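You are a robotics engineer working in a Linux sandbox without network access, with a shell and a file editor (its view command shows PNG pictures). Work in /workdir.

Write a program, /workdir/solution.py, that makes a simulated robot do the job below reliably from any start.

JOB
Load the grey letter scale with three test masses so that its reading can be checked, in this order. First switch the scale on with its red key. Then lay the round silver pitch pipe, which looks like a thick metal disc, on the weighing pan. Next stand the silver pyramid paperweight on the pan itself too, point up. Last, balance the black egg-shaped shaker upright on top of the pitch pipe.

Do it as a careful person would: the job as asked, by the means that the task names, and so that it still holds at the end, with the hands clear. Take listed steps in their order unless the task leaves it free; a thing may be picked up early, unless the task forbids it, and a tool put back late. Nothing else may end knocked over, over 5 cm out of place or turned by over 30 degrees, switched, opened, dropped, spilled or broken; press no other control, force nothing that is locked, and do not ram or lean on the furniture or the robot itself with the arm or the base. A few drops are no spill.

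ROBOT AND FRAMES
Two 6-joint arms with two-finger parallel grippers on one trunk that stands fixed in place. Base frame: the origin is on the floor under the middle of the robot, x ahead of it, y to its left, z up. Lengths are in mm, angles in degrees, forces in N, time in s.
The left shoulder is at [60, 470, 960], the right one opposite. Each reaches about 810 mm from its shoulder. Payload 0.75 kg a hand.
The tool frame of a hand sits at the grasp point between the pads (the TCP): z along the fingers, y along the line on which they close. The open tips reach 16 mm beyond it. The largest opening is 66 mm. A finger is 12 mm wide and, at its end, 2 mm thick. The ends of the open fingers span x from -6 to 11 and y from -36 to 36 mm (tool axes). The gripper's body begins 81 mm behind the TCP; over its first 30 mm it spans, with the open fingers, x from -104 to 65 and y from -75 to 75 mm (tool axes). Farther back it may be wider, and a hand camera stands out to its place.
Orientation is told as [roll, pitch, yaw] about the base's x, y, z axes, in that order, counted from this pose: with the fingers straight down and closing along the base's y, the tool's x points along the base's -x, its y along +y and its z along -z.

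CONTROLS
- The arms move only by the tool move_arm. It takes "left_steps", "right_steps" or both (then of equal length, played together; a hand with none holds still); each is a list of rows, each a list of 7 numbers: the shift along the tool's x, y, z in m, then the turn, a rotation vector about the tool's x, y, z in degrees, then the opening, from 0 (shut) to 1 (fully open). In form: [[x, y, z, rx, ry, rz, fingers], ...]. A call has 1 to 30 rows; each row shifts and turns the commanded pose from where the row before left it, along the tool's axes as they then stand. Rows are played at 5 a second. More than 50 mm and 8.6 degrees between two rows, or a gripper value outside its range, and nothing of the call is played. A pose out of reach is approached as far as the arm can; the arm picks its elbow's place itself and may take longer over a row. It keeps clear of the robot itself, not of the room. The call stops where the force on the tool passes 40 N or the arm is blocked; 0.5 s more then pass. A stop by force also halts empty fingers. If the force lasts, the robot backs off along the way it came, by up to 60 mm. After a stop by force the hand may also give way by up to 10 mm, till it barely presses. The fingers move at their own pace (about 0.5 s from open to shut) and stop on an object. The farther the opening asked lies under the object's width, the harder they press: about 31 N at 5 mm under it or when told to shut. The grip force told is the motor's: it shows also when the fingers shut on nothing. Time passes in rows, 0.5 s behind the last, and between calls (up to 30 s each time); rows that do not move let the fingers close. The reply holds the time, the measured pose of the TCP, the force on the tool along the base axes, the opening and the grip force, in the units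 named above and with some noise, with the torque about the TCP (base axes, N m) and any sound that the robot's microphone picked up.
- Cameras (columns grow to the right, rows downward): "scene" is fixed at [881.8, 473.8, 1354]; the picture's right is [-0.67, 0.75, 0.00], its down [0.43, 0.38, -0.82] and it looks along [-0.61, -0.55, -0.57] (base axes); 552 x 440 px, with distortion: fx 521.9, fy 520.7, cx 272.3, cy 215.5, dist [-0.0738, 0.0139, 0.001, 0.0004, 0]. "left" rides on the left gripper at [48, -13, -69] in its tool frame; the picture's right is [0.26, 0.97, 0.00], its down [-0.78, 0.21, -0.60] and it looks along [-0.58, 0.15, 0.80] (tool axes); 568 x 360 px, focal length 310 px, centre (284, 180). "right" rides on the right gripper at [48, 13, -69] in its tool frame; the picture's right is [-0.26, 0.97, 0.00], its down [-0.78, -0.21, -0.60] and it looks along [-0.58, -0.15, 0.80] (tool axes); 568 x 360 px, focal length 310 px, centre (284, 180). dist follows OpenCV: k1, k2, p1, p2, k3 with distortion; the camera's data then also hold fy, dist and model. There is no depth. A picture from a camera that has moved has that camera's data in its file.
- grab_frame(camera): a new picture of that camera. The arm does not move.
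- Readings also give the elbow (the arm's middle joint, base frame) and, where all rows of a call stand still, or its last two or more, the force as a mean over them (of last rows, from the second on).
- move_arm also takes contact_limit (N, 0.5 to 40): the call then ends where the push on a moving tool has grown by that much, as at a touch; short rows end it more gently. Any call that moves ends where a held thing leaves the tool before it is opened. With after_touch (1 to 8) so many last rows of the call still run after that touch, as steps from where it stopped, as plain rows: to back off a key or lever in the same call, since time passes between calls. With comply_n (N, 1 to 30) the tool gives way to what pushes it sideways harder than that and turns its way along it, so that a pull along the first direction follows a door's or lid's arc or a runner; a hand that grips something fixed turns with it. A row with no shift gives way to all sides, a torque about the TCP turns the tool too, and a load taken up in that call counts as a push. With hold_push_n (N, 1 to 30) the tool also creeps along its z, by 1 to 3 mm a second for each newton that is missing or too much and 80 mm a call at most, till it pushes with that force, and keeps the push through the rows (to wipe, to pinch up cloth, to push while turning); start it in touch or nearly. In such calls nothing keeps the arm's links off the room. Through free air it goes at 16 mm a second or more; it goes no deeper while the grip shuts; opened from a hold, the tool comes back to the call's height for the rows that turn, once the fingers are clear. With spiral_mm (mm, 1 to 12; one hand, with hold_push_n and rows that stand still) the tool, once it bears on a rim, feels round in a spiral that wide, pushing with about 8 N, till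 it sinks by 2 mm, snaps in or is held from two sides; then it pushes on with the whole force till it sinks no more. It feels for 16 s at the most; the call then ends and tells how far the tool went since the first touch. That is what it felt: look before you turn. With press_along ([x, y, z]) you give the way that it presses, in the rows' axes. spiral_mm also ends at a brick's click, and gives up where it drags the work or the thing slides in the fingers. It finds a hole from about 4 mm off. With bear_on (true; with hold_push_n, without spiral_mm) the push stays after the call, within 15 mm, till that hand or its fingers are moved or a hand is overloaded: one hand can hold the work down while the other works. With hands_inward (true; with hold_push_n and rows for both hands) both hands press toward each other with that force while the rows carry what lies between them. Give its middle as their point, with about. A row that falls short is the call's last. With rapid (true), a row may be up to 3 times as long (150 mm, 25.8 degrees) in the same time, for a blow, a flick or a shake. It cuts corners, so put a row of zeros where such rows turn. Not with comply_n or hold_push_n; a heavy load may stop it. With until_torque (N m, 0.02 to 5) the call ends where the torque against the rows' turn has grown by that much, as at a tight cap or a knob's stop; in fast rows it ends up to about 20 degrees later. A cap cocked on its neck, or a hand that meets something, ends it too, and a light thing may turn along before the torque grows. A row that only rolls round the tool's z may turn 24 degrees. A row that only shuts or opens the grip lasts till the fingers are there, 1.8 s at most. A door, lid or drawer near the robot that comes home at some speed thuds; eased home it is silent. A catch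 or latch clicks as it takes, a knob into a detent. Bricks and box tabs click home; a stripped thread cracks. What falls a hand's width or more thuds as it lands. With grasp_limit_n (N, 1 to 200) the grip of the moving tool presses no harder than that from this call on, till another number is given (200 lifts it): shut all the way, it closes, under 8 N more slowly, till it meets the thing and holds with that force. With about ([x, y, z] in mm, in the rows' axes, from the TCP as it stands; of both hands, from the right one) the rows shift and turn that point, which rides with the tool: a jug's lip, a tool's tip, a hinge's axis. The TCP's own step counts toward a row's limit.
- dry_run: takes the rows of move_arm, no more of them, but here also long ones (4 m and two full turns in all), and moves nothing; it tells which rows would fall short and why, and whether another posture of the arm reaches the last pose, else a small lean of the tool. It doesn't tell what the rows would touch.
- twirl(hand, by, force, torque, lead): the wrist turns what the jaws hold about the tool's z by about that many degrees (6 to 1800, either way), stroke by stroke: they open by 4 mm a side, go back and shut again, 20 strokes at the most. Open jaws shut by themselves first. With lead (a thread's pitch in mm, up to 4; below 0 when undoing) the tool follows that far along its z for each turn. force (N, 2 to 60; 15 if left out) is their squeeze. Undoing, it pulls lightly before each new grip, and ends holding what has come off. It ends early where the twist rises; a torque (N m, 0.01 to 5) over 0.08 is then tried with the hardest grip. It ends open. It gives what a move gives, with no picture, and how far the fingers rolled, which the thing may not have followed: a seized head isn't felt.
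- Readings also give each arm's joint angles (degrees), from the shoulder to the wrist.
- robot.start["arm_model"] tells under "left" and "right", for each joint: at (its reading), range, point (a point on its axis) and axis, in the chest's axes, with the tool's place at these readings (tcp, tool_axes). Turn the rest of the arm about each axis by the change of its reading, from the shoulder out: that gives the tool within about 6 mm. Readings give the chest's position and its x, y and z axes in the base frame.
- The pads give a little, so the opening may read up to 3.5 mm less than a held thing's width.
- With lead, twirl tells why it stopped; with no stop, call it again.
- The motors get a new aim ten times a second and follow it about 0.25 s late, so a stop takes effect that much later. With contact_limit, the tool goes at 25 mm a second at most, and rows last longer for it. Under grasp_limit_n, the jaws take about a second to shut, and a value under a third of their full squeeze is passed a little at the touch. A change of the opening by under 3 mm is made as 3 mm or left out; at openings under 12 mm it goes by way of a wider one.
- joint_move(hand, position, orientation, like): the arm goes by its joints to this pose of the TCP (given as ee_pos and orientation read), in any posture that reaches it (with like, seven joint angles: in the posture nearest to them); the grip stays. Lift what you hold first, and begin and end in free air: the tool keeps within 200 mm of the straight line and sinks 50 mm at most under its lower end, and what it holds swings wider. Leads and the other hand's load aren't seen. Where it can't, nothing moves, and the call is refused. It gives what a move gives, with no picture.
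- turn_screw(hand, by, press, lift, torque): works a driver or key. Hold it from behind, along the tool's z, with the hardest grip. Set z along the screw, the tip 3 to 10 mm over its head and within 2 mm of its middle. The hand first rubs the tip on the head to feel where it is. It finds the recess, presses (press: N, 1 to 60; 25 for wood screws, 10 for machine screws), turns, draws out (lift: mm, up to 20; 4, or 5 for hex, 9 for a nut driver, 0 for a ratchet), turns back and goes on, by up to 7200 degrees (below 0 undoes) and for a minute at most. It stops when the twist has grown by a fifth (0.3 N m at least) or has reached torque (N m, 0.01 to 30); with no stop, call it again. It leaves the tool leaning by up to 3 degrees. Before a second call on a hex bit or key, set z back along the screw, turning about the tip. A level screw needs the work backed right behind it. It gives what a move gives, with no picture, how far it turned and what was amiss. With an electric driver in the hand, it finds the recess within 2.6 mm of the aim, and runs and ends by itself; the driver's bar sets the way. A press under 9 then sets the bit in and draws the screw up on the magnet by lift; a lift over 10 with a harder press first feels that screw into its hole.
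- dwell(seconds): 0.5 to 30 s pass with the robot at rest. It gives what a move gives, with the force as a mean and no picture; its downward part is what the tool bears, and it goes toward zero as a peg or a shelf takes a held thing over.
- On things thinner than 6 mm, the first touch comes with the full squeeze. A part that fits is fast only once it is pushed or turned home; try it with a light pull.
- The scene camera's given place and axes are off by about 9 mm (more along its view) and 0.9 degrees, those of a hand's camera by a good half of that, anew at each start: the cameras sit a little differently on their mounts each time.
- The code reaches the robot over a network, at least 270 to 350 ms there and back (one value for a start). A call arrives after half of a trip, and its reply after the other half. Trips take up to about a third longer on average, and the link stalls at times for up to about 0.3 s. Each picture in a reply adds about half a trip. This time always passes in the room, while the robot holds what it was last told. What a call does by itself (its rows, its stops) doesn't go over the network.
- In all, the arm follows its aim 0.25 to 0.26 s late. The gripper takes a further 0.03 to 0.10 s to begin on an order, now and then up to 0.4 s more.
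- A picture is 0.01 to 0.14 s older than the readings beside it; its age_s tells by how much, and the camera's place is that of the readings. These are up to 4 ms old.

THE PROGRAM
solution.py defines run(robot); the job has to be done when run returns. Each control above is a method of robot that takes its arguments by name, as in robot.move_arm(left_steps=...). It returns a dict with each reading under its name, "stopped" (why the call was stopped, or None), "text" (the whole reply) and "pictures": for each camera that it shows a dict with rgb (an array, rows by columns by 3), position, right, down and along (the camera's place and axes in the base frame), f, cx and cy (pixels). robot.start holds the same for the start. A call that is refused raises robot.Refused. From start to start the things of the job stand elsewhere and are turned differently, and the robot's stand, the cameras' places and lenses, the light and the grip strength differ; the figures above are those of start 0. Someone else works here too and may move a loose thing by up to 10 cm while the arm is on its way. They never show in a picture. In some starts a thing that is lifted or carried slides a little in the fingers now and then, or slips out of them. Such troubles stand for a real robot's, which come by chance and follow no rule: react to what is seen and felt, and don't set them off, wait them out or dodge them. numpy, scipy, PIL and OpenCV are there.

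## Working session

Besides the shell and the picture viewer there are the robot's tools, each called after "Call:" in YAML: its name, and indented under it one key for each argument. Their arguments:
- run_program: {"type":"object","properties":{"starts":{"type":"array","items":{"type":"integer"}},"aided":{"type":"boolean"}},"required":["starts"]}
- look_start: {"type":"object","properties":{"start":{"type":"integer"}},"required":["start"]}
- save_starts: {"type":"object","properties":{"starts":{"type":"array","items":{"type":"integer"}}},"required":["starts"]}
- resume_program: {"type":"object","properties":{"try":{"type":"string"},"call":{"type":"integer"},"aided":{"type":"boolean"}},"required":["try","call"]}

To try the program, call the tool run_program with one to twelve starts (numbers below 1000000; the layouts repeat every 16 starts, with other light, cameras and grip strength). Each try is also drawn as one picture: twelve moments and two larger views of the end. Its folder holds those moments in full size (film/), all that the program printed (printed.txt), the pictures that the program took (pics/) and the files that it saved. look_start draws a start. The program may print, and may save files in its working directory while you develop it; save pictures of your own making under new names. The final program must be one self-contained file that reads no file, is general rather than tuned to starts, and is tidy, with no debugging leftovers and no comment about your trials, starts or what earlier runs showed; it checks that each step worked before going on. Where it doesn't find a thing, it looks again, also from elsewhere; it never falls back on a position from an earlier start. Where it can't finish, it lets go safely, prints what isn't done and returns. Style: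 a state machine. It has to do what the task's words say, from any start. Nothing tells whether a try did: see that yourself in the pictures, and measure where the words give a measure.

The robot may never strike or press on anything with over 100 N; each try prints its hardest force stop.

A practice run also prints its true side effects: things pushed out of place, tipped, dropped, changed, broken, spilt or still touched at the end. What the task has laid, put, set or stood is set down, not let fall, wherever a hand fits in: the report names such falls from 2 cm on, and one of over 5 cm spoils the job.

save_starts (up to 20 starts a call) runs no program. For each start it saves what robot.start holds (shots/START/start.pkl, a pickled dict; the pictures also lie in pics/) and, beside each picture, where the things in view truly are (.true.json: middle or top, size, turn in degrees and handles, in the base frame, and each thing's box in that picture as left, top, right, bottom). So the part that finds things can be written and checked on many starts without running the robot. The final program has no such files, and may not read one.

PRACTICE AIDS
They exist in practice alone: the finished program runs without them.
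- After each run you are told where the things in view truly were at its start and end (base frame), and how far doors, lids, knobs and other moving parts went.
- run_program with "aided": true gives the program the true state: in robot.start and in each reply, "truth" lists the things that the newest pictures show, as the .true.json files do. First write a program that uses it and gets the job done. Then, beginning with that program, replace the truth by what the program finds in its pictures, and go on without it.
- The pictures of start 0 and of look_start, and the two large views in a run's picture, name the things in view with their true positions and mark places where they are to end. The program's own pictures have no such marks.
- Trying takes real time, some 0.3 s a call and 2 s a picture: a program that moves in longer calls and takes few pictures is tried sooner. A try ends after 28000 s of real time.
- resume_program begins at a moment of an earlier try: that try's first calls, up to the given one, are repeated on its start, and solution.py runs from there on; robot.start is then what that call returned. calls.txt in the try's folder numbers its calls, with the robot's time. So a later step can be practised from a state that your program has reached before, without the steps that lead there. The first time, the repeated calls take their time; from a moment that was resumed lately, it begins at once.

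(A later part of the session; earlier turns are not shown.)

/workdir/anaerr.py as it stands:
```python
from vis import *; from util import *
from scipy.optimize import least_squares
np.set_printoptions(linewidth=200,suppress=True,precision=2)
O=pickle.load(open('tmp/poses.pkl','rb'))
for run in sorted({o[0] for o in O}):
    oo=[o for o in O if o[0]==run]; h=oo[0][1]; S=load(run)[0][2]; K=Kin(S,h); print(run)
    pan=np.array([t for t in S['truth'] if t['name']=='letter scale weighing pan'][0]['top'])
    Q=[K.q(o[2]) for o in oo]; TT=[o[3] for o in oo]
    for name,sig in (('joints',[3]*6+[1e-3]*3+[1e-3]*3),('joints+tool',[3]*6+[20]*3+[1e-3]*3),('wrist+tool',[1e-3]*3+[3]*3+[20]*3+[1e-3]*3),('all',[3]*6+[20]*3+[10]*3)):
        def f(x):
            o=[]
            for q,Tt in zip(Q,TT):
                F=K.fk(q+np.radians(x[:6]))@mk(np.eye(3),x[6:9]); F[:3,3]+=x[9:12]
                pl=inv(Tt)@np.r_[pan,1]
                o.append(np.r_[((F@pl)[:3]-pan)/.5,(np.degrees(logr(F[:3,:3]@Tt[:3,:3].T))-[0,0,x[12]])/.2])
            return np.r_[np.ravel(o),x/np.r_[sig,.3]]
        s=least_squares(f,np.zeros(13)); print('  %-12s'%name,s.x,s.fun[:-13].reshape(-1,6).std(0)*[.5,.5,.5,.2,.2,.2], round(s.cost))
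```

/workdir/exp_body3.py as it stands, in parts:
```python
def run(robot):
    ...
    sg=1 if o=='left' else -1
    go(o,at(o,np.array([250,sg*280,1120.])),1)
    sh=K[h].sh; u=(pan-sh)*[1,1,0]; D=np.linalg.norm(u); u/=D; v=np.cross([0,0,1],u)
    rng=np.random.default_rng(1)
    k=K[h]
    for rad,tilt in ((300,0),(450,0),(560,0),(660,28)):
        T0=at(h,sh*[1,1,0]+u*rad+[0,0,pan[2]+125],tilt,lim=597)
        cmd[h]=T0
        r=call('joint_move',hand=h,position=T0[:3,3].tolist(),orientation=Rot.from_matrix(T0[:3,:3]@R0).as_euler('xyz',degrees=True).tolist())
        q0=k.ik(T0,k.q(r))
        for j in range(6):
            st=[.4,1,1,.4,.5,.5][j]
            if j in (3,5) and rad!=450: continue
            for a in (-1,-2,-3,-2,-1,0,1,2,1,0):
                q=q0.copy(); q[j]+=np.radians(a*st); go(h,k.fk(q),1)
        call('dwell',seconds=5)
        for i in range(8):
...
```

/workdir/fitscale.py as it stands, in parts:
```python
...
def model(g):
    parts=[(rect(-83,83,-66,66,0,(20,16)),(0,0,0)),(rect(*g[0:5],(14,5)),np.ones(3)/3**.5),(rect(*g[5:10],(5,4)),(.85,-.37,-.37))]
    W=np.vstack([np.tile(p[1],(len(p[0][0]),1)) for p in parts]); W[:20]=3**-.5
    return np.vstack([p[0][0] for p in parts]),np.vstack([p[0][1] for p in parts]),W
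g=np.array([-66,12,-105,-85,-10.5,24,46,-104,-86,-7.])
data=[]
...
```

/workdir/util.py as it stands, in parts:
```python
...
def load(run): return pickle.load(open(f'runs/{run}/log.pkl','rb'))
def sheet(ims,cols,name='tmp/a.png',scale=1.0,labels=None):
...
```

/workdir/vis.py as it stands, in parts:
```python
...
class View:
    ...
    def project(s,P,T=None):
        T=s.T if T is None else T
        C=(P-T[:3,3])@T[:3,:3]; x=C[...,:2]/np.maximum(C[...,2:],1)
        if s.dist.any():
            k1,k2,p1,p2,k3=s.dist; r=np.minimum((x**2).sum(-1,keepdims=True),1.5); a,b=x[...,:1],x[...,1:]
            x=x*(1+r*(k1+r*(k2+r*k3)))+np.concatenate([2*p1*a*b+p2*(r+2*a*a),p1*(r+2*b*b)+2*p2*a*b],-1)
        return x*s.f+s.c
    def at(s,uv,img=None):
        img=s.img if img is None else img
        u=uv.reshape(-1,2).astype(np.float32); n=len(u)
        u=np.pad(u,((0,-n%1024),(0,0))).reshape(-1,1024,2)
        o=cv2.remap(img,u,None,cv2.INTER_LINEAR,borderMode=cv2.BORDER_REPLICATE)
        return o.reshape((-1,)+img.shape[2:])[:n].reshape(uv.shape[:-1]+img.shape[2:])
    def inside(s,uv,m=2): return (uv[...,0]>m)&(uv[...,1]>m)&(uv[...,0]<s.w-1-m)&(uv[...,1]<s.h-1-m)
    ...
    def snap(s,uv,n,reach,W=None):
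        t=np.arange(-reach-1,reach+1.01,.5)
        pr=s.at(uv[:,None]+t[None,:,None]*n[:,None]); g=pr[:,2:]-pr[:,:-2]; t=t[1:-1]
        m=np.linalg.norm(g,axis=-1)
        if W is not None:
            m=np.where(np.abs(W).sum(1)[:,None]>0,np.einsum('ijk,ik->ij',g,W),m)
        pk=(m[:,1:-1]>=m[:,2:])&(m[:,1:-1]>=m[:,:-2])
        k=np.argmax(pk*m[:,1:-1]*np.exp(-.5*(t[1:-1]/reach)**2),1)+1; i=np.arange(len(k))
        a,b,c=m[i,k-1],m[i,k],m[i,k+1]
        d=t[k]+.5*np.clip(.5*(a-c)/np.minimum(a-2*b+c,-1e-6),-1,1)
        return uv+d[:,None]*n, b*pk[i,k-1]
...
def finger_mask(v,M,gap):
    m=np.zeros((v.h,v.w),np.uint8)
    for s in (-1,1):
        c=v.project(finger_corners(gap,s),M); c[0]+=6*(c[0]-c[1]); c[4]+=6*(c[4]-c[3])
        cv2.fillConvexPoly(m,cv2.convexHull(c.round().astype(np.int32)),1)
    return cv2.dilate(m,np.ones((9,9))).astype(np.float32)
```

View /workdir/tmp/a.png

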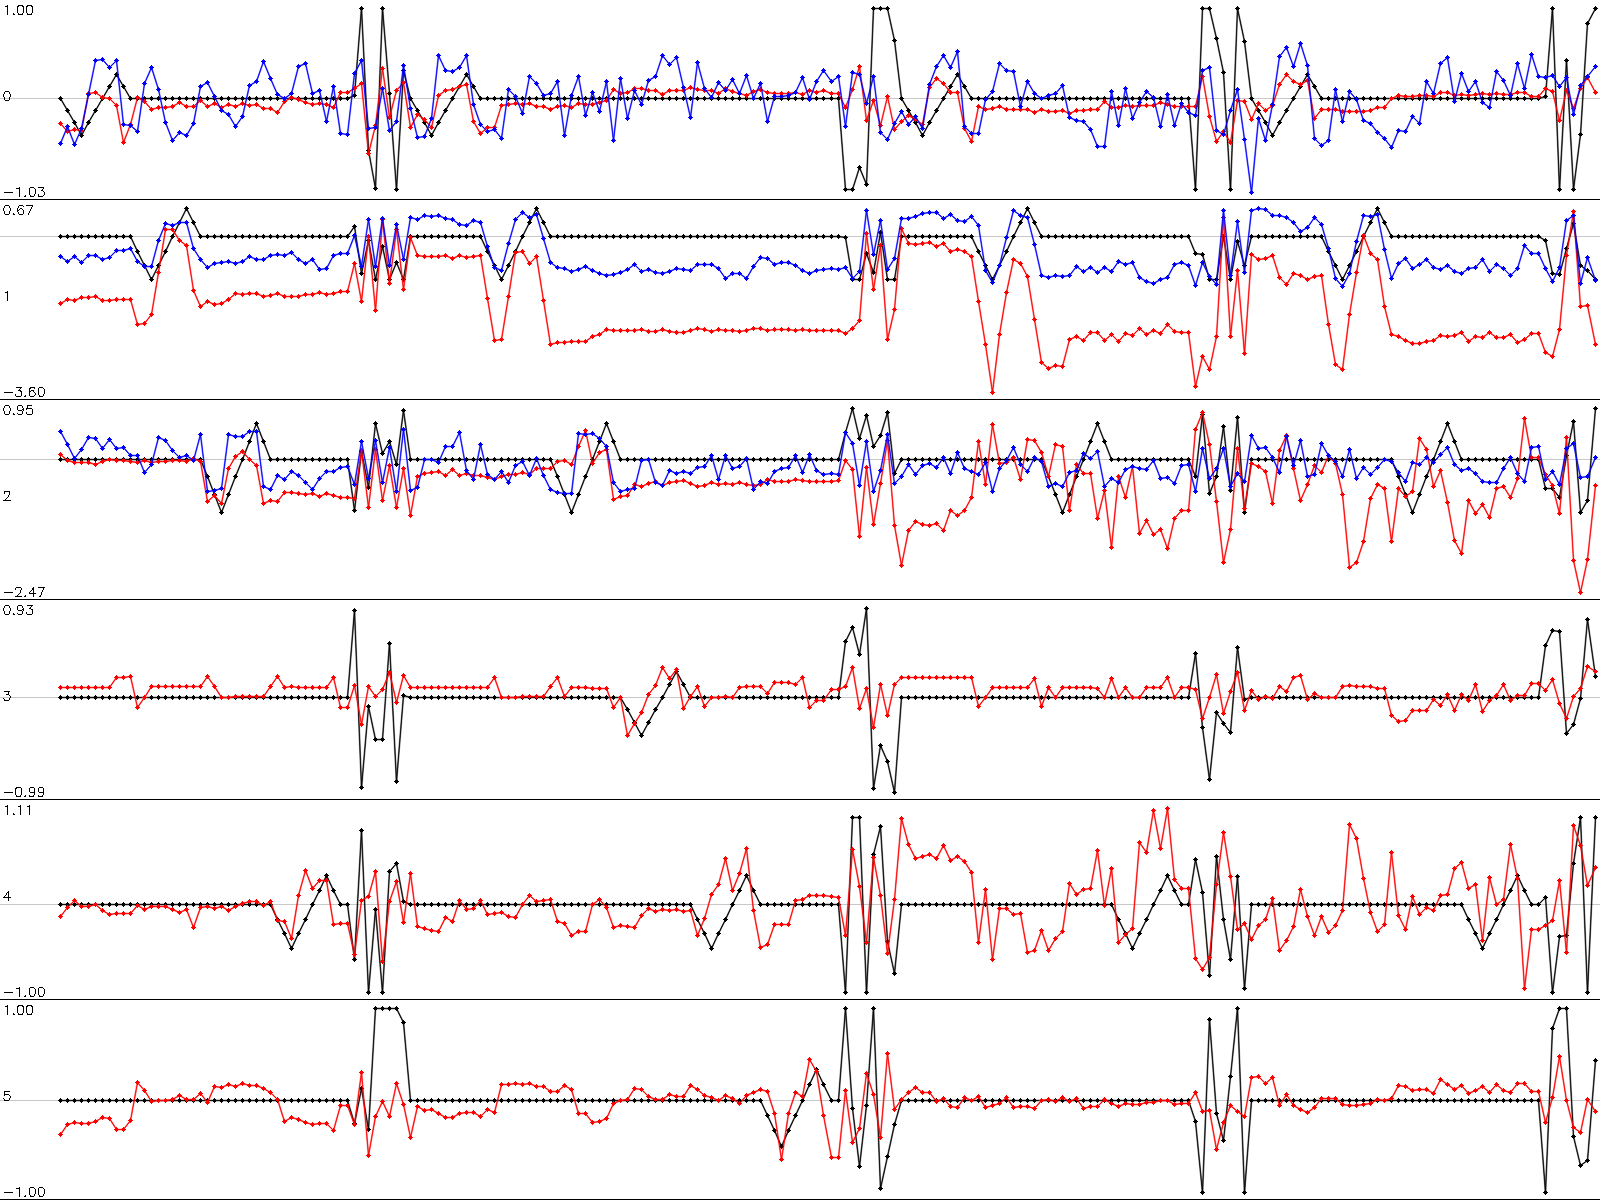

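```bash
mkdir -p /workdir/src && cd /workdir && cat > src/a_head.py <<'E'
"""Switch the letter scale on and load it with the pitch pipe, the paperweight and the shaker.

The scene camera finds the scale and the things.  The working hand then calibrates its camera on
its own fingers and its joints on the scale, and takes every thing under that camera's eye.
Job at the end of the file is the state machine.  Lengths are in mm, angles in degrees, and poses
are 4 x 4 matrices in the base frame.
"""
from collections import namedtuple

import cv2
import numpy as np
from scipy.spatial.transform import Rotation

UP = np.array([0.0, 0.0, 1.0])
FLAT = np.array([1.0, 1.0, 0.0])
FINGERS_DOWN = np.diag([-1.0, 1.0, -1.0])


# ---------------------------------------------------------------------------- geometry

def frame(rotation=np.eye(3), origin=(0, 0, 0)):
    pose = np.eye(4)
    pose[:3, :3], pose[:3, 3] = rotation, origin
    return pose


def inverse(pose):
    return frame(pose[:3, :3].T, -pose[:3, :3].T @ pose[:3, 3])


def turn(vector):
    return cv2.Rodrigues(np.radians(np.asarray(vector, float)))[0]


def turn_vector(rotation):
    return Rotation.from_matrix(rotation).as_rotvec(degrees=True)


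def standing(origin, yaw=0.0):
    return frame(turn(yaw * UP), origin)


def apply(pose, points):
    return np.asarray(points) @ pose[:3, :3].T + pose[:3, 3]


def shifted(pose, by):
    return frame(pose[:3, :3], pose[:3, 3] + by)


def nudged(pose, change):
    """The pose shifted by change[:3] and turned about its own origin by change[3:]."""
    return frame(turn(change[3:6]) @ pose[:3, :3], pose[:3, 3] + change[:3])


def between(a, b, share):
    return nudged(a, share * np.r_[b[:3, 3] - a[:3, 3], turn_vector(b[:3, :3] @ a[:3, :3].T)])


def length(vectors):
    return np.linalg.norm(vectors, axis=-1)


def unit(vectors):
    return vectors / (length(vectors)[..., None] + 1e-9)


def heading(vector):
    return np.degrees(np.arctan2(vector[1], vector[0]))


def wrap(angle, period=360):
    return (angle + period / 2) % period - period / 2


def apart(a, b):
    """The level distance between two poses."""
    return length(a[:2, 3] - b[:2, 3])


def lean(pose):
    return np.degrees(np.arccos(np.clip(pose[2, 2], -1, 1)))


def ring(radius, z, count):
    angles = np.arange(count) * 2 * np.pi / count
    return np.c_[radius * np.cos(angles), radius * np.sin(angles), np.full(count, z)]


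def rectangle(x0, x1, y0, y1, z):
    return np.array([(x0, y0, z), (x1, y0, z), (x1, y1, z), (x0, y1, z)], float)


def grid(*axes):
    return np.stack(np.meshgrid(*axes, indexing="ij"), -1).reshape(-1, len(axes)).astype(float)


def ramp(value, low, high):
    return np.clip((value - low) / (high - low), 0, 1)


def robust_fit(residuals, guess, spread, tolerance=1.5, rounds=3):
    """Gauss-Newton with a Cauchy loss; each unknown is expected within its spread of zero."""
    spread = np.asarray(spread, float)
    x = np.array(guess, float)
    for _ in range(rounds):
        r = residuals(x)
        slopes = np.array([residuals(x + step) - r for step in 1e-3 * np.eye(len(x))]).T / 1e-3
        weighted = slopes.T / (1 + (r / tolerance) ** 2)
        x -= np.linalg.solve(weighted @ slopes + np.diag(spread ** -2),
                             weighted @ r + x / spread ** 2)
    return x


E
cat > fitshape.py <<'E'
from vis import *; from util import *
np.set_printoptions(linewidth=200,suppress=True,precision=2)
O=pickle.load(open('tmp/poses.pkl','rb'))
ims=[];ims2=[]
for run in sorted({o[0] for o in O}):
    oo=[o for o in O if o[0]==run]; h=oo[0][1]; L=load(run); tr={t['name']:t for t in L[0][2]['truth']}
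    ps=[r['pictures'][h] for n,k,r,c in L if n=='grab_frame' and h in r['pictures']]
    for name,out in (('tall hand shaker',ims),('pyramid paperweight',ims2)):
        c=np.r_[tr[name]['centre'][:2],tr[name]['foot_top_z'][0]]
        for o,p in zip(oo,ps):
            v=View(p,o[3]@o[5]); m=finger_mask(v,o[5],66); d=c-v.T[:3,3]; s=np.cross(d,[0,0,1]); s/=np.linalg.norm(s)
            gx,gz=np.meshgrid(np.arange(-45,45,.25),np.arange(95,-35,-.25)); U=v.project(c+gx[...,None]*s+gz[...,None]*[0,0,1])
            vis=(v.inside(U)*(1-v.at(U,m)))[:,50:-50].mean()
            if vis>.93:
                im=v.at(U,v.rgb); im=(255*(im/255)**.6).astype(np.uint8); im[20::40,::4]=255; im[::4,20::40]=255; im[380]=(255,0,0); im[:,180]=(255,0,0)
                out.append((round(np.degrees(np.arcsin(-d[2]/np.linalg.norm(d)))),round(np.linalg.norm(d)),im))
ims.sort(key=lambda a:a[:2]); ims2.sort(key=lambda a:a[:2]); print([a[:2] for a in ims],[a[:2] for a in ims2])
sel=ims[:2]+ims2[:1]+ims2[3:4]
sheet([a[2] for a in sel],4,labels=[a[:2] for a in sel])
E
python3 fitshape.py
```

```text
[(35, 399), (38, 392), (41, 365), (42, 375), (42, 409), (45, 345), (45, 401), (50, 341), (50, 410), (54, 308), (54, 391), (56, 331), (60, 310), (60, 344), (62, 307), (62, 317), (64, 350), (66, 394)] [(38, 444), (46, 398), (46, 413)]
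```

View /workdir/tmp/a.png

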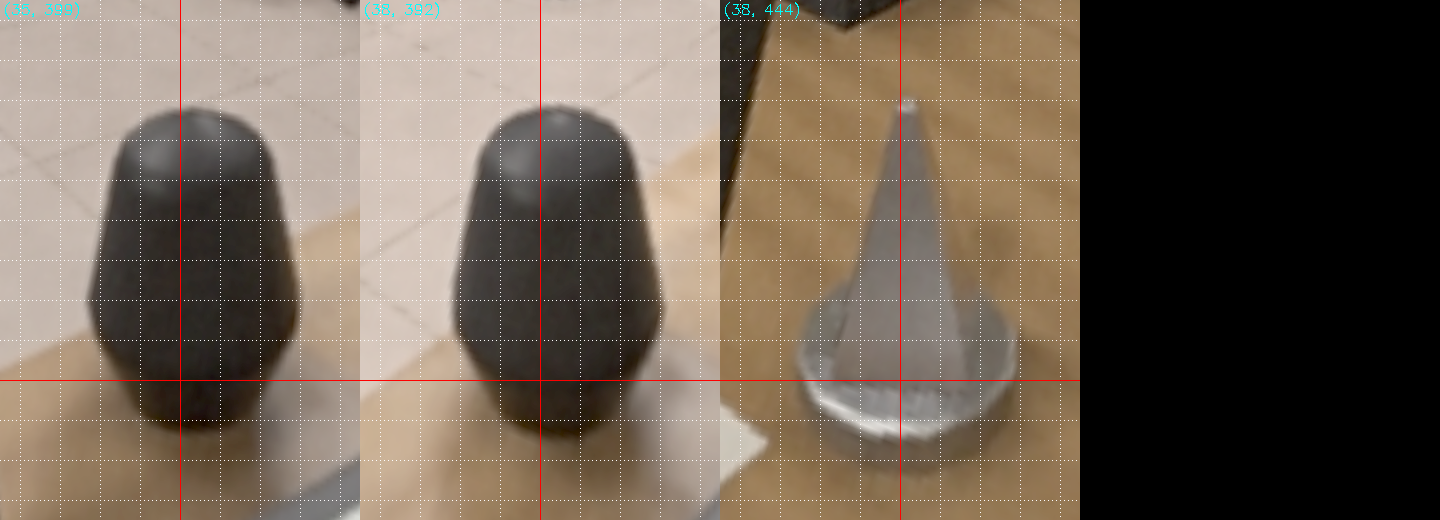

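```bash
cd /workdir && cat > src/b_shapes.py <<'E'
# ---------------------------------------------------------------------------- what things look like

# Points on a shape's edges, their tangents (anticlockwise as seen) and what lies inside each.
Edges = namedtuple("Edges", "points tangents inside")
ANY, BRIGHT, DARK, RED, METAL = range(5)
INWARD_COLOUR = unit(np.array([(0, 0, 0), (1, 1, 1), (-1, -1, -1), (0.85, -0.37, -0.37),
                               (-0.43, 0.17, 0.89)]))


def join(*parts):
    return Edges(*(np.concatenate(field) for field in zip(*parts)))


def line(a, b, count, inside):
    share = ((np.arange(count) + 1) / (count + 1))[:, None]
    return Edges(a + share * (b - a), np.tile(unit(b - a), (count, 1)), np.full(count, inside))


def polygon(corners, spacing, inside):
    return join(*(line(a, b, max(1, round(length(b - a) / spacing)), inside)
                  for a, b in zip(corners, np.roll(corners, -1, 0))))


class Shape:
    """A rigid thing.  Its frame has z up and, for a test mass, the origin in the foot's middle."""
    yaws = (0,)

    def outline(self, eye):
        """The edges that show from a point, all in the shape's own frame."""
        return self.all_edges

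    def edges(self, pose, eye):
        own = self.outline(apply(inverse(pose), eye))
        return Edges(apply(pose, own.points), own.tangents @ pose[:3, :3].T, own.inside)


class Scale(Shape):
    """The origin is in the middle of the pan's top, and the keys lie toward -y."""
    name = "letter scale"
    height = 33.0
    half_pan = np.array([83.0, 66.0])
    key = np.array([34.3, -93.8, -6.5])
    display = rectangle(-68.5, 10.1, -103.6, -81.7, -9.2)
    pan = rectangle(-83, 83, -66, 66, 0)
    all_edges = join(line(pan[0], pan[1], 16, BRIGHT), line(pan[1], pan[2], 13, ANY),
                     line(pan[2], pan[3], 16, ANY), line(pan[3], pan[0], 13, ANY),
                     polygon(display, 6, BRIGHT),
                     polygon(rectangle(24.4, 44.1, -101.9, -84.0, -6.3), 5, RED))


class PitchPipe(Shape):
    """A metal disc with a label on its top."""
    name = "pitch pipe"
    radius, height = 30.0, 16.0
    profile = np.array([(30, 0), (30, 16)], float)
    yaws = range(0, 180, 15)
    all_edges = join(polygon(ring(29.7, 15.4, 40), 5, METAL),
                     polygon(rectangle(-15.5, 15.5, -6, 6, 16), 4, ANY))


class Paperweight(Shape):
    """A four-sided spire on a twelve-sided metal base."""
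    name = "paperweight"
    radius, height = 28.0, 72.0
    profile = np.array([(28, 0), (28, 8), (24, 8.1), (3, 72)], float)
    yaws = range(0, 90, 6)
    all_edges = join(polygon(ring(27.8, 7.5, 12), 4, METAL), polygon(ring(24, 8, 4), 7, ANY),
                     *(line(a, b, 6, ANY) for a, b in zip(ring(24, 8, 4), ring(2.5, 72, 4))))

    def outline(self, eye):
        points = self.all_edges.points
        sight = points + np.arange(3, 80, 4)[:, None, None] * unit(eye - points)
        width = np.interp(sight[..., 2], (8, 72), (23.5, 2), left=0, right=0)
        shows = (np.abs(sight[..., :2]).sum(-1) >= width).all(0)
        return Edges(*(field[shows] for field in self.all_edges))


class Shaker(Shape):
    """A black egg with a flat foot, known by its silhouette."""
    name = "shaker"
    radius, height = 27.5, 68.0
    profile = np.array([(16, 0), (27.2, 21.5), (19.5, 56), (11, 65), (0.5, 68)])
    skin = np.vstack([ring(r, z, 32) for r, z in profile])

    def outline(self, eye):
        ahead = unit(self.height / 2 * UP - eye)
        across = unit(np.cross(ahead, np.eye(3)[np.argmin(np.abs(ahead))]))
        rays = self.skin - eye
        seen = np.c_[rays @ across, rays @ np.cross(across, ahead)] / (rays @ ahead)[:, None]
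        order = cv2.convexHull(1000 * seen.astype(np.float32), returnPoints=False).ravel()
        order = np.r_[order, order[0]]
        way = np.r_[0, np.cumsum(length(np.diff(seen[order], axis=0)))]
        at = np.interp((np.arange(48) + 0.5) / 48 * way[-1], way, np.arange(len(way)))
        a, b = self.skin[order[at.astype(int)]], self.skin[order[at.astype(int) + 1]]
        return Edges(a + (at % 1)[:, None] * (b - a), unit(b - a), np.full(len(at), DARK))


SCALE, PIPE, PAPERWEIGHT, SHAKER = Scale(), PitchPipe(), Paperweight(), Shaker()
MASSES = (PIPE, PAPERWEIGHT, SHAKER)

FULL_GAP = 66.0
TIPS = np.array([4.1, 0.0, 15.5])  # midway between the finger tips, in the tool frame


def finger_corners(gap, side):
    """A finger's silhouette in the tool frame: down its back, across its tip, up its face."""
    corners = np.array([(17, 18.7, -23.6), (9, 2.1, 15.5), (9, -0.2, 15.5), (-0.7, -0.2, 15.5),
                        (-14.7, 3.7, -23.6)])
    return (corners + (0, gap / 2, 0)) * (1, side, 1)


def finger_edges(gap):
    parts = []
    for side in (-1, 1):
        corners = finger_corners(gap, side)
        parts += [line(*corners[i:i + 2][::side], count, DARK)
                  for i, count in ((0, 16), (2, 5), (3, 16))]
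    return join(*parts)


E
cat > src/c_view.py <<'E'
# ---------------------------------------------------------------------------- pictures

Found = namedtuple("Found", "score pose")
EdgeMarks = namedtuple("EdgeMarks", "pixels normals weights")


def camera_pose(picture):
    axes = np.array([picture["right"], picture["down"], picture["along"]]).T
    return frame(Rotation.from_matrix(axes).as_matrix(), picture["position"])


def warmth(log_colour):
    """Log of red over blue: about 0.9 on wood and under 0.4 on anything grey."""
    return log_colour[..., 0] - log_colour[..., 2]


class View:
    """A picture with the pose of its camera; finds shapes in it by their edges."""

    def __init__(self, picture, pose):
        self.pose = pose
        self.focal = np.array([picture["f"], picture.get("fy", picture["f"])])
        self.centre = np.array([picture["cx"], picture["cy"]]) - 0.5
        self.distortion = np.array(picture.get("dist", np.zeros(5)), float)
        self.image = cv2.GaussianBlur(np.asarray(picture["rgb"], np.float32), (0, 0), 0.8)
        self.free = np.zeros(self.image.shape[:2], np.float32)
        self.free[3:-3, 3:-3] = 1
        self._softened = {}

    @property
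    def eye(self):
        return self.pose[:3, 3]

    def project(self, points, pose=None):
        own = apply(inverse(self.pose if pose is None else pose), points)
        flat = own[..., :2] / np.maximum(own[..., 2:], 1)
        if self.distortion.any():
            k1, k2, p1, p2, k3 = self.distortion
            x, y = flat[..., :1], flat[..., 1:]
            r = np.minimum(x * x + y * y, 1.5)
            flat = flat * (1 + r * (k1 + r * (k2 + r * k3))) + np.concatenate(
                [2 * p1 * x * y + p2 * (r + 2 * x * x), p1 * (r + 2 * y * y) + 2 * p2 * x * y], -1)
        return flat * self.focal + self.centre

    def point_at(self, pixel, z):
        flat = ((pixel - self.centre) / self.focal).reshape(1, 1, 2)
        flat = cv2.undistortPoints(flat, np.eye(3), self.distortion).ravel()
        ray = self.pose[:3, :3] @ np.r_[flat, 1]
        return self.eye + ray * (z - self.eye[2]) / ray[2]

    def pixels_per_mm(self, point):
        return self.focal[0] / max((point - self.eye) @ self.pose[:3, 2], 70)

    @staticmethod
    def sample(image, pixels):
        flat = np.clip(pixels.reshape(-1, 2), -10, 10000).astype(np.float32)
        table = np.pad(flat, ((0, -len(flat) % 256), (0, 0))).reshape(-1, 256, 2)
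        values = cv2.remap(image, table, None, cv2.INTER_LINEAR, borderMode=cv2.BORDER_REPLICATE)
        values = values.reshape((-1,) + image.shape[2:])[:len(flat)]
        return values.reshape(pixels.shape[:-1] + image.shape[2:])

    def hide(self, pixels, margin=4):
        hull = cv2.convexHull(np.clip(pixels, -1e4, 1e4).round().astype(np.int32))
        cv2.fillConvexPoly(self.free, hull, 0)
        cv2.polylines(self.free, [hull], True, 0, 2 * margin + 1)

    def hide_fingers(self, mount, gap):
        for side in (-1, 1):
            corners = self.project(finger_corners(gap, side), mount)
            corners[[0, 4]] += 6 * (corners[[0, 4]] - corners[[1, 3]])
            self.hide(corners)

    def share_in_sight(self, points):
        return self.sample(self.free, self.project(points)).mean(-1)

    def inward(self, edges):
        along = unit(self.project(edges.points + 0.2 * edges.tangents) - self.project(edges.points))
        return np.stack([along[:, 1], -along[:, 0]], -1)

    def softened(self, probe):
        if probe not in self._softened:
            self._softened[probe] = np.log(cv2.GaussianBlur(self.image, (0, 0), 0.4 * probe) + 8)
        return self._softened[probe]

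    def match(self, edges, shifts, slack):
        """How well, from 0 to 1, the edges show within slack (mm) of each shifted place."""
        probe = float(np.clip(round(slack * self.pixels_per_mm(edges.points.mean(0))), 1.5, 8))
        pixels, step = self.project(edges.points + shifts[:, None]), probe * self.inward(edges)
        inner, outer = (self.sample(self.softened(probe), pixels + s) for s in (step, -step))
        change = inner - outer
        lighter = change.mean(-1)
        differs = ramp(length(change), 0.07, 0.4)
        greyer = ramp(-warmth(change), 0.05, 0.25)
        metal = np.maximum(greyer, differs * ramp(warmth(outer), 0.65, 0.45))
        evidence = np.choose(edges.inside, [
            differs, ramp(lighter, 0.05, 0.35),
            ramp(-lighter, 0.05, 0.4) * ramp(inner.mean(-1), np.log(110), np.log(75)),
            ramp(change[..., 0] - change[..., 1], 0.05, 0.35),
            metal * ramp(warmth(inner), 0.75, 0.55)])
        free = self.sample(self.free, pixels)
        return (evidence * free).sum(-1) / np.maximum(free.sum(-1), 0.6 * len(edges.points))

    def marks(self, edges, reach):
        """Where the picture has each edge, within reach (pixels) of where it is expected."""
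        pixels, normals = self.project(edges.points), self.inward(edges)
        offsets = np.arange(-round(2 * reach) - 3, round(2 * reach) + 4) / 2
        profile = self.sample(self.image, pixels[:, None] + offsets[:, None] * normals[:, None])
        slope = profile[:, 2:] - profile[:, :-2]
        on_grey = warmth(np.log(profile[:, 0] + 8)) < 0.5
        unsigned = (edges.inside == ANY) | ((edges.inside == METAL) & on_grey)
        rise = np.where(unsigned[:, None], length(slope),
                        np.einsum("ijk,ik->ij", slope, INWARD_COLOUR[edges.inside]))
        before, here, after, offsets = rise[:, :-2], rise[:, 1:-1], rise[:, 2:], offsets[2:-2]
        peaks = np.maximum(here, 0) * (here >= before) * (here >= after)
        best = np.arange(len(pixels)), np.argmax(peaks * np.exp(-0.5 * (offsets / reach) ** 2), 1)
        bend = np.minimum(before[best] - 2 * here[best] + after[best], -1e-6)
        offset = offsets[best[1]] + np.clip((before[best] - after[best]) / (4 * bend), -0.5, 0.5)
        found = pixels + offset[:, None] * normals
        free = self.sample(self.free, pixels) * self.sample(self.free, found)
        return EdgeMarks(found, normals, ramp(peaks[best], 2, 9) * free)

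    def misfit(self, points, marks, pose=None):
        """The weighted distances of points from their marks, in units of a mark's precision."""
        away = ((self.project(points, pose) - marks.pixels) * marks.normals).sum(-1)
        return away * marks.weights / 0.5

    def refine(self, shape, pose, spread, slack=2.5):
        """Fit a shape's pose to the picture; spread tells how far each of its six ways may give."""
        change = np.zeros(6)
        for share in (1, 0.6, 0.35):
            now = nudged(pose, change)
            edges = shape.edges(now, self.eye)
            marks = self.marks(edges, max(share * slack * self.pixels_per_mm(now[:3, 3]), 1.5))
            own = apply(inverse(now), edges.points)
            change = robust_fit(lambda x: self.misfit(apply(nudged(pose, x), own), marks),
                                change, spread, tolerance=4 * share, rounds=2)
        pose = nudged(pose, change)
        return Found(self.judge(shape, pose), pose)

    def judge(self, shape, pose):
        """From 0 to 1: whether the shape's edges are there, and exactly in their place."""
        edges = shape.edges(pose, self.eye)
        room = 0.7 + 0.5 * self.pixels_per_mm(pose[:3, 3])
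        marks, pixels = self.marks(edges, 2.5 * room), self.project(edges.points)
        exact = marks.weights * ramp(length(marks.pixels - pixels), 1.5 * room, 0.7 * room)
        in_sight = max(self.share_in_sight(edges.points), 0.6)
        return float(np.sqrt(self.match(edges, np.zeros((1, 3)), 1.5)[0] * exact.mean() / in_sight))

    def best_of(self, shape, poses, shifts, slack):
        scores = np.array([self.match(shape.edges(pose, self.eye), shifts, slack)
                           for pose in poses])
        i, j = np.unravel_index(scores.argmax(), scores.shape)
        return Found(scores[i, j], shifted(poses[i], shifts[j]))

    def find_mass(self, shape, around, radius, allowed):
        """The best upright match on the level of a point, among the allowed places near it."""
        tile = 40.0
        steps = np.arange(-tile / 2, tile / 2, 2.0)
        shifts = grid(steps, steps, [0])
        count = np.ceil(radius / tile - 0.5)
        places, scores = [np.zeros((0, 3))], [np.zeros(0)]
        for middle in around + tile * grid(*[np.arange(-count, count + 1)] * 2, [0]):
            wanted = allowed(middle + shifts) & (length(middle + shifts - around) <= radius)
            if wanted.any() and self.share_in_sight(middle + 2 * shifts[::7]) > 0:
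                edges = shape.edges(standing(middle), self.eye)
                rim = Edges(*(field[edges.inside != ANY] for field in edges))
                places.append(middle + shifts[wanted])
                scores.append(self.match(rim, shifts[wanted], 2.2))
        places, scores = np.concatenate(places), np.concatenate(scores)
        best = Found(0.0, standing(around))
        for _ in range(8):
            if not len(scores) or scores.max() < max(0.3, best.score - 0.25):
                break
            place = places[scores.argmax()]
            scores[length(places - place) < 9] = 0
            guess = self.best_of(shape, [standing(place, yaw) for yaw in shape.yaws],
                                 grid(*[(-1.5, 0, 1.5)] * 2, [0]), 1.8).pose
            best = max(best, self.refine(shape, guess, (5, 5, 0.6, 0.01, 0.01, 10)),
                       key=lambda found: found.score)
        return best

    def find_scale(self, heights):
        """Try every red spot as the scale's key, at every height and turn."""
        colour = np.log(self.image + 8)
        red = ((colour[..., 0] - colour[..., 1] > 0.5) & (colour[..., 1] - colour[..., 2] < 0.4)
               & (self.image[..., 0] > 60))
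        red = cv2.morphologyEx(red.astype(np.uint8), cv2.MORPH_CLOSE, np.ones((5, 5)))
        _, _, stats, middles = cv2.connectedComponentsWithStats(red)
        best = Found(0.0, np.eye(4))
        for area, pixel in zip(stats[1:, cv2.CC_STAT_AREA], middles[1:]):
            keys = np.array([self.point_at(pixel, z + SCALE.key[2]) for z in heights])
            key = keys.mean(0)
            if area < 12 or not 60 < area / self.pixels_per_mm(key) ** 2 < 1100:
                continue
            poses = [standing(key, yaw) @ frame(origin=-SCALE.key) for yaw in range(0, 360, 3)]
            best = max(best, self.best_of(SCALE, poses, keys - key, 5),
                       key=lambda found: found.score)
        return best

    def display_contrast(self, scale):
        """How much darker the darkest marks on the display are than it, or None if hidden."""
        low, high = SCALE.display[0] + (4, 4, 0), SCALE.display[2] - (4, 4, 0)
        xs, ys = np.arange(low[0], high[0], 0.5), np.arange(low[1], high[1], 0.5)
        points = apply(scale, grid(xs, ys, [low[2]]))
        if self.share_in_sight(points) < 0.99:
            return None
        grey = np.log(self.sample(self.image, self.project(points)).mean(-1) + 8)
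        marks = cv2.morphologyEx(grey.reshape(len(xs), len(ys)), cv2.MORPH_BLACKHAT,
                                 np.ones((13, 13)))
        return float(np.percentile(marks, 98))


def calibrate_mount(pictures, mount, gap):
    """The hand camera's true pose in the tool frame, from where it sees the open fingers."""
    views = [View(picture, mount) for picture in pictures]
    mean = View({**pictures[0], "rgb": np.mean([view.image for view in views], 0)}, mount)
    edges = finger_edges(gap)
    shifts = grid(*[np.arange(-21, 21.1, 1.5)] * 3)
    change = np.r_[-shifts[mean.match(edges, shifts, 1.2).argmax()], 0, 0, 0]
    for reach in (6, 4, 2.5, 2):
        for view in views:
            view.pose = nudged(mount, change)
        marks = [view.marks(edges, reach) for view in views]
        change = robust_fit(
            lambda x: np.concatenate([mean.misfit(edges.points, m, nudged(mount, x))
                                      for m in marks]),
            change, (5, 5, 5, 0.25, 0.25, 0.25), tolerance=reach / 2)
    mean.pose = nudged(mount, change)
    return Found(mean.match(edges, np.zeros((1, 3)), 0.8)[0], mean.pose)


E
cat > t_scene.py <<'E'
import json,pickle,time,sys
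exec(''.join(open(f'src/{n}.py').read() for n in ('a_head','b_shapes','c_view')))
np.set_printoptions(linewidth=200,suppress=True,precision=1)
NAMES={PIPE:'pitch pipe',PAPERWEIGHT:'pyramid paperweight',SHAKER:'tall hand shaker'}
for s in range(int(sys.argv[1]),int(sys.argv[2])):
    d=pickle.load(open(f'shots/{s}/start.pkl','rb')); T={t['name']:t for t in json.load(open(f'shots/{s}/pics/000_scene.true.json'))['things']}
    p=d['pictures']['scene']; v=View(p,camera_pose(p)); t0=time.time()
    f0=v.find_scale(np.arange(700,950,12.)); f=v.refine(SCALE,f0.pose,(20,20,20,.7,.7,5),8)
    pan=T['letter scale weighing pan']; S=standing(pan['top'],pan['yaw'])
    o='%2d %.2f %.2f %s'%(s,f0.score,f.score,np.round(f.pose[:3,3]-S[:3,3]).astype(int))
    v.pose=S@inverse(f.pose)@v.pose
    c=S[:3,3]-33*UP
    def off(P):
        l=apply(inverse(S),P); return (abs(l[:,0])>100)|(abs(l[:,1]+25)>110)
    for sh in MASSES:
        t=T[NAMES[sh]]; tp=np.r_[t['centre'][:2],t['foot_top_z'][0]]
        a=v.find_mass(sh,c,400,off); b=v.find_mass(sh,c,400,lambda P:off(P)&(length(P-tp)>30))
        o+=' | %.2f %.2f e%4.1f z%4.1f y%3.0f %-11s'%(a.score,b.score,length((a.pose[:3,3]-tp)[:2]),a.pose[2,3]-tp[2],wrap(heading(a.pose[:3,0])-t['yaw'],90)*(sh!=SHAKER),apply(inverse(S),b.pose[:3,3])[:2].round().astype(int))
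    print(o,'%.0fs'%(time.time()-t0),flush=True)
E
export OMP_NUM_THREADS=1; (python3 t_scene.py 0 18 > tmp/o1 & python3 t_scene.py 18 36 > tmp/o2; wait; cat tmp/o1 tmp/o2)
```

```text
 0 0.99 0.97 [19 12 -3] | 0.77 0.69 e 4.2 z-0.1 y  0 [346 -21]   | 0.82 0.53 e 9.0 z-0.2 y  1 [243 243]   | 0.73 0.46 e 7.1 z 0.1 y -0 [374 144]   4s
 1 1.00 0.98 [10  2 10] | 0.90 0.47 e 3.2 z-0.2 y  0 [391  61]   | 0.74 0.58 e 6.7 z-0.1 y  0 [151  -2]   | 0.84 0.38 e 5.6 z 0.0 y -0 [200 -16]   5s
 2 1.00 0.98 [-15 -12  17] | 0.92 0.68 e 3.8 z-0.1 y  0 [205 -53]   | 0.76 0.60 e 4.2 z-0.1 y  0 [151 -63]   | 0.82 0.53 e 5.4 z-0.1 y  0 [  72 -182] 5s
 3 1.00 0.96 [-4 32 26] | 0.92 0.54 e 5.0 z-0.1 y  0 [ 12 189]   | 0.81 0.63 e 5.7 z 0.0 y -1 [ 142 -116] | 0.98 0.38 e 9.9 z-0.0 y -0 [322 237]   5s
 4 0.99 0.97 [17  8  9] | 0.98 0.46 e 4.8 z-0.3 y  0 [-145   64] | 0.87 0.55 e 5.3 z-0.0 y  0 [ 203 -126] | 0.87 0.38 e 4.8 z-0.0 y  0 [269 235]   5s
 5 0.98 0.92 [-17  10  -4] | 0.90 0.74 e 6.2 z-0.2 y -4 [ 39 334]   | 0.89 0.61 e 4.4 z-0.0 y  3 [ 40 348]   | 0.96 0.51 e 4.8 z-0.0 y -0 [183 289]   5s
 6 0.99 0.96 [-1  6 -3] | 0.56 0.56 e 7.1 z-0.3 y  1 [357 -50]   | 0.90 0.55 e 8.4 z-0.0 y  0 [252 234]   | 0.93 0.44 e 6.6 z 0.2 y  0 [375 110]   5s
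 7 0.98 0.98 [18 -4 39] | 0.89 0.60 e 3.8 z-0.1 y  2 [ 21 195]   | 0.70 0.64 e 5.6 z 0.1 y  1 [139 -80]   | 0.97 0.46 e 6.1 z-0.0 y  0 [197 289]   6s
 8 0.99 0.97 [-3 19  3] | 0.93 0.53 e 4.1 z-0.2 y  0 [ 207 -332] | 0.86 0.66 e 5.7 z-0.1 y -0 [202 -43]   | 0.77 0.63 e 4.6 z-0.2 y  0 [ 287 -232] 5s
 9 0.97 0.96 [ 0 13  6] | 0.68 0.50 e 4.1 z-0.2 y -1 [358  -9]   | 0.85 0.56 e 7.1 z-0.1 y  0 [394  31]   | 0.92 0.38 e 6.4 z 0.1 y -0 [375 162]   4s
10 0.99 0.97 [10 10 32] | 0.88 0.62 e 3.0 z-0.0 y  1 [ 331 -157] | 0.88 0.60 e 6.3 z-0.0 y -1 [ 332 -159] | 0.90 0.45 e 6.0 z-0.3 y  0 [ 136 -281] 5s
11 0.99 0.98 [  5 -14  17] | 0.90 0.56 e 4.1 z-0.2 y  1 [-159   91] | 0.79 0.62 e 4.8 z-0.0 y  0 [133 -18]   | 0.86 0.51 e 5.2 z-0.2 y  0 [291 273]   5s
12 1.00 0.99 [18  3 19] | 0.94 0.47 e 4.6 z-0.2 y -0 [ 19 215]   | 0.80 0.59 e 4.9 z-0.1 y  0 [ 137 -113] | 0.97 0.35 e 6.1 z-0.1 y -0 [199 292]   5s
13 0.96 0.95 [ 3 18 14] | 0.90 0.55 e 4.5 z-0.2 y  1 [372 -61]   | 0.76 0.54 e 9.7 z-0.1 y  0 [143 -11]   | 0.96 0.48 e 6.6 z 0.1 y -0 [372 100]   4s
14 0.95 0.93 [ 7 28  5] | 0.85 0.53 e 6.1 z 0.1 y -0 [ 31 226]   | 0.88 0.58 e 9.4 z-0.0 y  2 [ 163 -102] | 0.94 0.49 e 9.1 z 0.0 y  0 [366   9]   5s
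15 0.99 0.97 [ 8 -2  7] | 0.59 0.55 e 4.6 z-0.2 y  7 [-215   18] | 0.79 0.55 e 7.6 z-0.2 y  1 [166 -68]   | 0.97 0.42 e 4.9 z-0.2 y -0 [226 294]   5s
16 0.99 0.95 [-1 -3  7] | 0.90 0.55 e 4.7 z 0.0 y  1 [ 208 -202] | 0.86 0.55 e 6.8 z-0.1 y  0 [157 -70]   | 0.91 0.37 e 6.6 z-0.0 y -0 [ 227 -185] 5s
17 0.99 0.97 [ 3 11 18] | 0.93 0.52 e 2.9 z-0.1 y -0 [288 251]   | 0.78 0.60 e 6.4 z 0.0 y  1 [149  -3]   | 0.73 0.49 e 7.4 z-0.2 y  0 [199 -33]   5s
18 0.99 0.96 [ 0 -1 10] | 0.72 0.58 e 4.1 z-0.2 y -1 [337  23]   | 0.88 0.52 e 8.1 z 0.1 y  1 [358  -8]   | 0.72 0.47 e 5.6 z 0.0 y  0 [363 157]   4s
19 0.98 0.97 [31 14 14] | 0.81 0.54 e 4.8 z-0.3 y -6 [187 204]   | 0.85 0.64 e11.5 z 0.3 y -1 [ 148 -118] | 0.85 0.42 e12.6 z-0.1 y  0 [-314  205] 5s
20 0.99 0.98 [13  0 15] | 0.71 0.50 e 4.7 z-0.3 y -0 [-147   61] | 0.85 0.63 e 6.0 z-0.1 y -0 [ 127 -169] | 0.89 0.42 e 4.7 z-0.1 y -0 [222 298]   5s
21 0.95 0.96 [16 15  8] | 0.85 0.58 e 4.7 z-0.2 y  3 [ 196 -222] | 0.86 0.61 e 5.3 z-0.1 y -1 [ 140 -107] | 0.84 0.65 e 5.9 z-0.0 y  0 [ 250 -264] 5s
22 0.98 0.96 [-5  2  5] | 0.69 0.48 e 5.4 z-0.1 y-20 [377  26]   | 0.85 0.60 e 5.0 z-0.1 y -2 [204  -8]   | 0.88 0.44 e 5.6 z-0.3 y  0 [341  22]   5s
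23 0.99 0.96 [-5  4 16] | 0.83 0.58 e 4.2 z-0.5 y  2 [-387   -9] | 0.80 0.56 e 3.9 z 0.3 y -1 [-297  -48] | 1.00 0.52 e 3.6 z 0.1 y -0 [-357  -61] 5s
24 0.98 0.98 [ 4 24 19] | 0.92 0.55 e 3.9 z-0.1 y  1 [381  -4]   | 0.80 0.66 e 7.0 z 0.0 y -0 [143 -12]   | 0.57 0.46 e 4.6 z-0.1 y  0 [198 281]   5s
25 0.99 0.97 [-9  4 17] | 0.89 0.59 e 4.0 z-0.1 y  1 [  97 -316] | 0.75 0.54 e 6.5 z 0.0 y -0 [150 -81]   | 0.77 0.50 e 6.5 z-0.2 y  0 [199 -40]   5s
26 0.94 0.97 [ 4 15 19] | 0.66 0.59 e 3.4 z-0.1 y -8 [201 281]   | 0.85 0.58 e 8.3 z 0.0 y -1 [152 -47]   | 0.90 0.40 e 7.0 z-0.2 y  0 [263 283]   5s
27 0.98 0.95 [  6 -10  13] | 0.84 0.48 e 3.8 z-0.1 y  0 [ 21 196]   | 0.78 0.54 e 6.7 z-0.1 y  2 [134 -16]   | 0.87 0.52 e 6.4 z-0.1 y  0 [-319  202] 5s
28 0.96 0.97 [15  0 16] | 0.89 0.53 e 4.4 z-0.0 y  2 [ 27 199]   | 0.67 0.66 e 7.9 z 0.1 y  1 [ 141 -113] | 0.88 0.35 e 8.1 z-0.0 y  0 [198 290]   5s
29 0.97 0.96 [10 26 26] | 0.92 0.65 e 3.5 z-0.1 y -0 [ 172 -259] | 0.83 0.61 e 8.4 z-0.0 y -0 [140 -10]   | 0.96 0.51 e 6.5 z-0.1 y -0 [ 188 -249] 5s
30 0.95 0.96 [27  9 25] | 0.57 0.54 e 4.2 z-0.0 y 24 [ 97 383]   | 0.87 0.56 e 6.0 z 0.0 y  0 [ 99 385]   | 0.96 0.40 e 6.4 z-0.1 y  0 [313 168]   5s
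31 1.00 0.99 [ 0  2 32] | 0.97 0.56 e 4.1 z-0.1 y  0 [197 -63]   | 0.87 0.53 e 5.1 z-0.0 y -1 [312 -71]   | 0.90 0.42 e 6.2 z-0.3 y -0 [ 268 -113] 5s
32 1.00 0.98 [ 1 -3  5] | 0.77 0.55 e 4.1 z-0.1 y -1 [198  -4]   | 0.77 0.59 e 5.7 z 0.1 y -1 [303 264]   | 0.90 0.38 e 5.6 z-0.1 y -0 [342   3]   5s
33 0.98 0.94 [-17  34  20] | 0.93 0.49 e 2.2 z-0.2 y  3 [-111  335] | 0.77 0.56 e 5.4 z-0.0 y  1 [151   3]   | 0.79 0.35 e 8.7 z 0.0 y -0 [ 56 155]   5s
34 0.97 0.98 [ 9 17 27] | 0.67 0.67 e305.8 z 0.0 y 20 [  46 -352] | 0.78 0.60 e 4.5 z-0.0 y  0 [153 -63]   | 0.91 0.46 e 5.0 z-0.1 y  0 [ 154 -334] 5s
35 0.99 0.98 [33 17 14] | 0.91 0.53 e 5.1 z-0.2 y -0 [177 -74]   | 0.72 0.63 e 6.9 z-0.1 y  3 [ 145 -118] | 0.95 0.45 e10.5 z-0.0 y  0 [-320  202] 5s
```

```bash
cd /workdir && sed -i 's/rect(-83,83,-66,66,0,(20,16))/rect(-84.8,84.8,-g[10],g[10],-.3,(20,16))/; s/g=np.array(\[-66,12,-105,-85,-10.5,24,46,-104,-86,-7.\])/g=np.array([-70,10,-106,-84,-9.5,25,45,-104,-86,-7.,67.8])/' fitscale.py && python3 fitscale.py | tail -1 && python3 anaerr.py
```

```text
[ -69.98   10.27 -105.89  -83.54   -9.73   24.91   45.08 -104.2   -85.93   -6.72   67.52] [0.14 0.19 0.22]
005_start1
  joints       [ 0.78  0.8  -0.85 -3.06  1.04 -1.92 -0.    0.   -0.    0.   -0.    0.   -0.42] [0.29 0.71 0.95 0.06 0.1  0.06] 100
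  joints+tool  [ 0.82  0.59 -0.31 -3.01  0.94 -1.45 -2.62  0.15 -1.56  0.   -0.   -0.   -0.02] [0.3  0.39 0.88 0.07 0.09 0.05] 53
  wrist+tool   [ 0.    0.    0.   -2.73  1.12 -1.45 -5.41 -6.19  1.3   0.   -0.   -0.    0.78] [1.39 0.46 0.86 0.07 0.09 0.04] 178
  all          [ 0.75  0.14  0.28 -3.    0.86 -1.5  -0.51  0.28  1.2   2.44 -3.97  1.84 -0.  ] [0.26 0.36 0.27 0.07 0.09 0.05] 18
005_start15
  joints       [-1.14  0.36 -0.49  2.2   0.94 -1.36 -0.   -0.   -0.    0.    0.   -0.    0.24] [0.3  0.38 0.58 0.13 0.13 0.04] 38
  joints+tool  [-1.12 -0.02 -0.12  2.22  0.96 -1.27 -2.19 -0.22  0.53  0.    0.   -0.    0.17] [0.25 0.27 0.43 0.13 0.12 0.04] 25
  wrist+tool   [-0.   -0.   -0.    2.    0.88 -1.39 -1.23 -7.15 -0.11  0.   -0.   -0.    1.39] [0.93 0.75 0.51 0.13 0.14 0.05] 112
  all          [-1.24 -0.09  0.11  2.24  0.83 -1.24 -1.22  0.29  1.21  1.35  1.34  1.19  0.02] [0.21 0.23 0.24 0.13 0.12 0.04] 17
005_start6
  joints       [ 0.08  0.26 -0.69  0.4   0.13  1.91 -0.   -0.   -0.    0.   -0.    0.   -0.13] [0.36 0.14 0.21 0.06 0.11 0.07] 15
  joints+tool  [ 0.02  0.22 -0.43  0.38 -0.06  2.09 -0.56 -1.14 -0.92 -0.    0.   -0.    0.1 ] [0.24 0.17 0.2  0.06 0.12 0.07] 12
  wrist+tool   [ 0.    0.   -0.    0.39 -0.3   2.1  -1.06 -1.36 -1.01 -0.   -0.    0.    0.13] [0.27 0.23 0.22 0.06 0.12 0.07] 14
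  all          [ 0.14  0.4  -0.57  0.37 -0.12  2.13 -1.02 -1.13 -0.66  0.14  1.86  1.21  0.02] [0.21 0.15 0.21 0.06 0.12 0.07] 11
```

```bash
cd /workdir && python3 - <<'E'
s=open('src/b_shapes.py').read()
s=s.replace("[83.0, 66.0]","[85.0, 68.0]").replace("[34.3, -93.8, -6.5]","[35.0, -95.0, -6.8]").replace("(-68.5, 10.1, -103.6, -81.7, -9.2)","(-70, 10.2, -105.9, -83.6, -9.7)").replace("(-83, 83, -66, 66, 0)","(-84.8, 84.8, -67.6, 67.6, -0.3)").replace("(24.4, 44.1, -101.9, -84.0, -6.3)","(25, 45, -104.1, -85.9, -6.8)")
open('src/b_shapes.py','w').write(s)
E
cat > dev.py <<'E'
import json,pickle,time,sys,glob
from util import *
exec(''.join(open(n).read() for n in sorted(glob.glob('src/*.py'))))
np.set_printoptions(linewidth=200,suppress=True,precision=2)
NAMES={PIPE:'pitch pipe',PAPERWEIGHT:'pyramid paperweight',SHAKER:'tall hand shaker'}
def truth_pose(T,sh):
    if sh is SCALE: t=T['letter scale weighing pan']; return standing(t['top'],t['yaw'])
    t=T[NAMES[sh]]; return standing(np.r_[t['centre'][:2],t['foot_top_z'][0]],t['yaw'])
def overlay(v,sh,pose,S=280,mm=50):
    c=apply(pose,[0,0,sh.height*.4]); k=S/2/(mm*v.pixels_per_mm(c)); u=v.project(c)
    A=np.array([[k,0,S/2-k*u[0]],[0,k,S/2-k*u[1]]]); im=cv2.warpAffine(v.image,A,(S,S),flags=cv2.INTER_CUBIC)
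    im=(255*(np.clip(im,0,255)/255)**.7).astype(np.uint8)
    for p in v.project(sh.edges(pose,v.eye).points): cv2.circle(im,tuple(((A@np.r_[p,1])*16).round().astype(int)),14,(0,255,0),-1,cv2.LINE_AA,4)
    return im
def scene_view(s):
    d=pickle.load(open(f'shots/{s}/start.pkl','rb')); T={t['name']:t for t in json.load(open(f'shots/{s}/pics/000_scene.true.json'))['things']}
    p=d['pictures']['scene']; v=View(p,camera_pose(p))
    f=v.refine(SCALE,v.find_scale(np.arange(700,950,12.)).pose,(20,20,20,.7,.7,5),8); S=truth_pose(T,SCALE)
    v.pose=S@inverse(f.pose)@v.pose
    return v,T
E
python3 - <<'E'
from dev import *
ims=[];lab=[]
for s,sh in ((6,PIPE),(15,PIPE),(30,PIPE),(34,PIPE),(22,PIPE),(26,PIPE),(7,PAPERWEIGHT),(28,PAPERWEIGHT),(13,PAPERWEIGHT),(24,SHAKER),(0,SHAKER),(18,SHAKER)):
    v,T=scene_view(s); t=truth_pose(T,sh); a=v.find_mass(sh,t[:3,3],15,lambda P:True); ims.append(overlay(v,sh,a.pose)); lab.append('%d %.2f %.1f'%(s,a.score,apart(t,a.pose)))
for run,h in (('003_start0','left'),('003_start4','right')):
    L=load(run); T={t['name']:t for t in L[0][2]['truth']}; P=[r['pictures'][h] for n,k,r,c in L if n=='grab_frame' and h in r['pictures']]
    for i,sh in ((27,PIPE),(30 if h=='right' else 12,PAPERWEIGHT),(33,SHAKER)):
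        v=View(P[i],camera_pose(P[i])); t=truth_pose(T,sh)
        a=max((v.find_mass(sh,t[:3,3]+dz*UP,40,lambda P:True) for dz in range(-16,17,4)),key=lambda a:a.score); a=v.refine(sh,a.pose,(5,5,5,3,3,5))
        ims.append(overlay(v,sh,a.pose)); lab.append('%.2f'%a.score)
sheet(ims,6,labels=lab)
E
```

```text
(no output)
```

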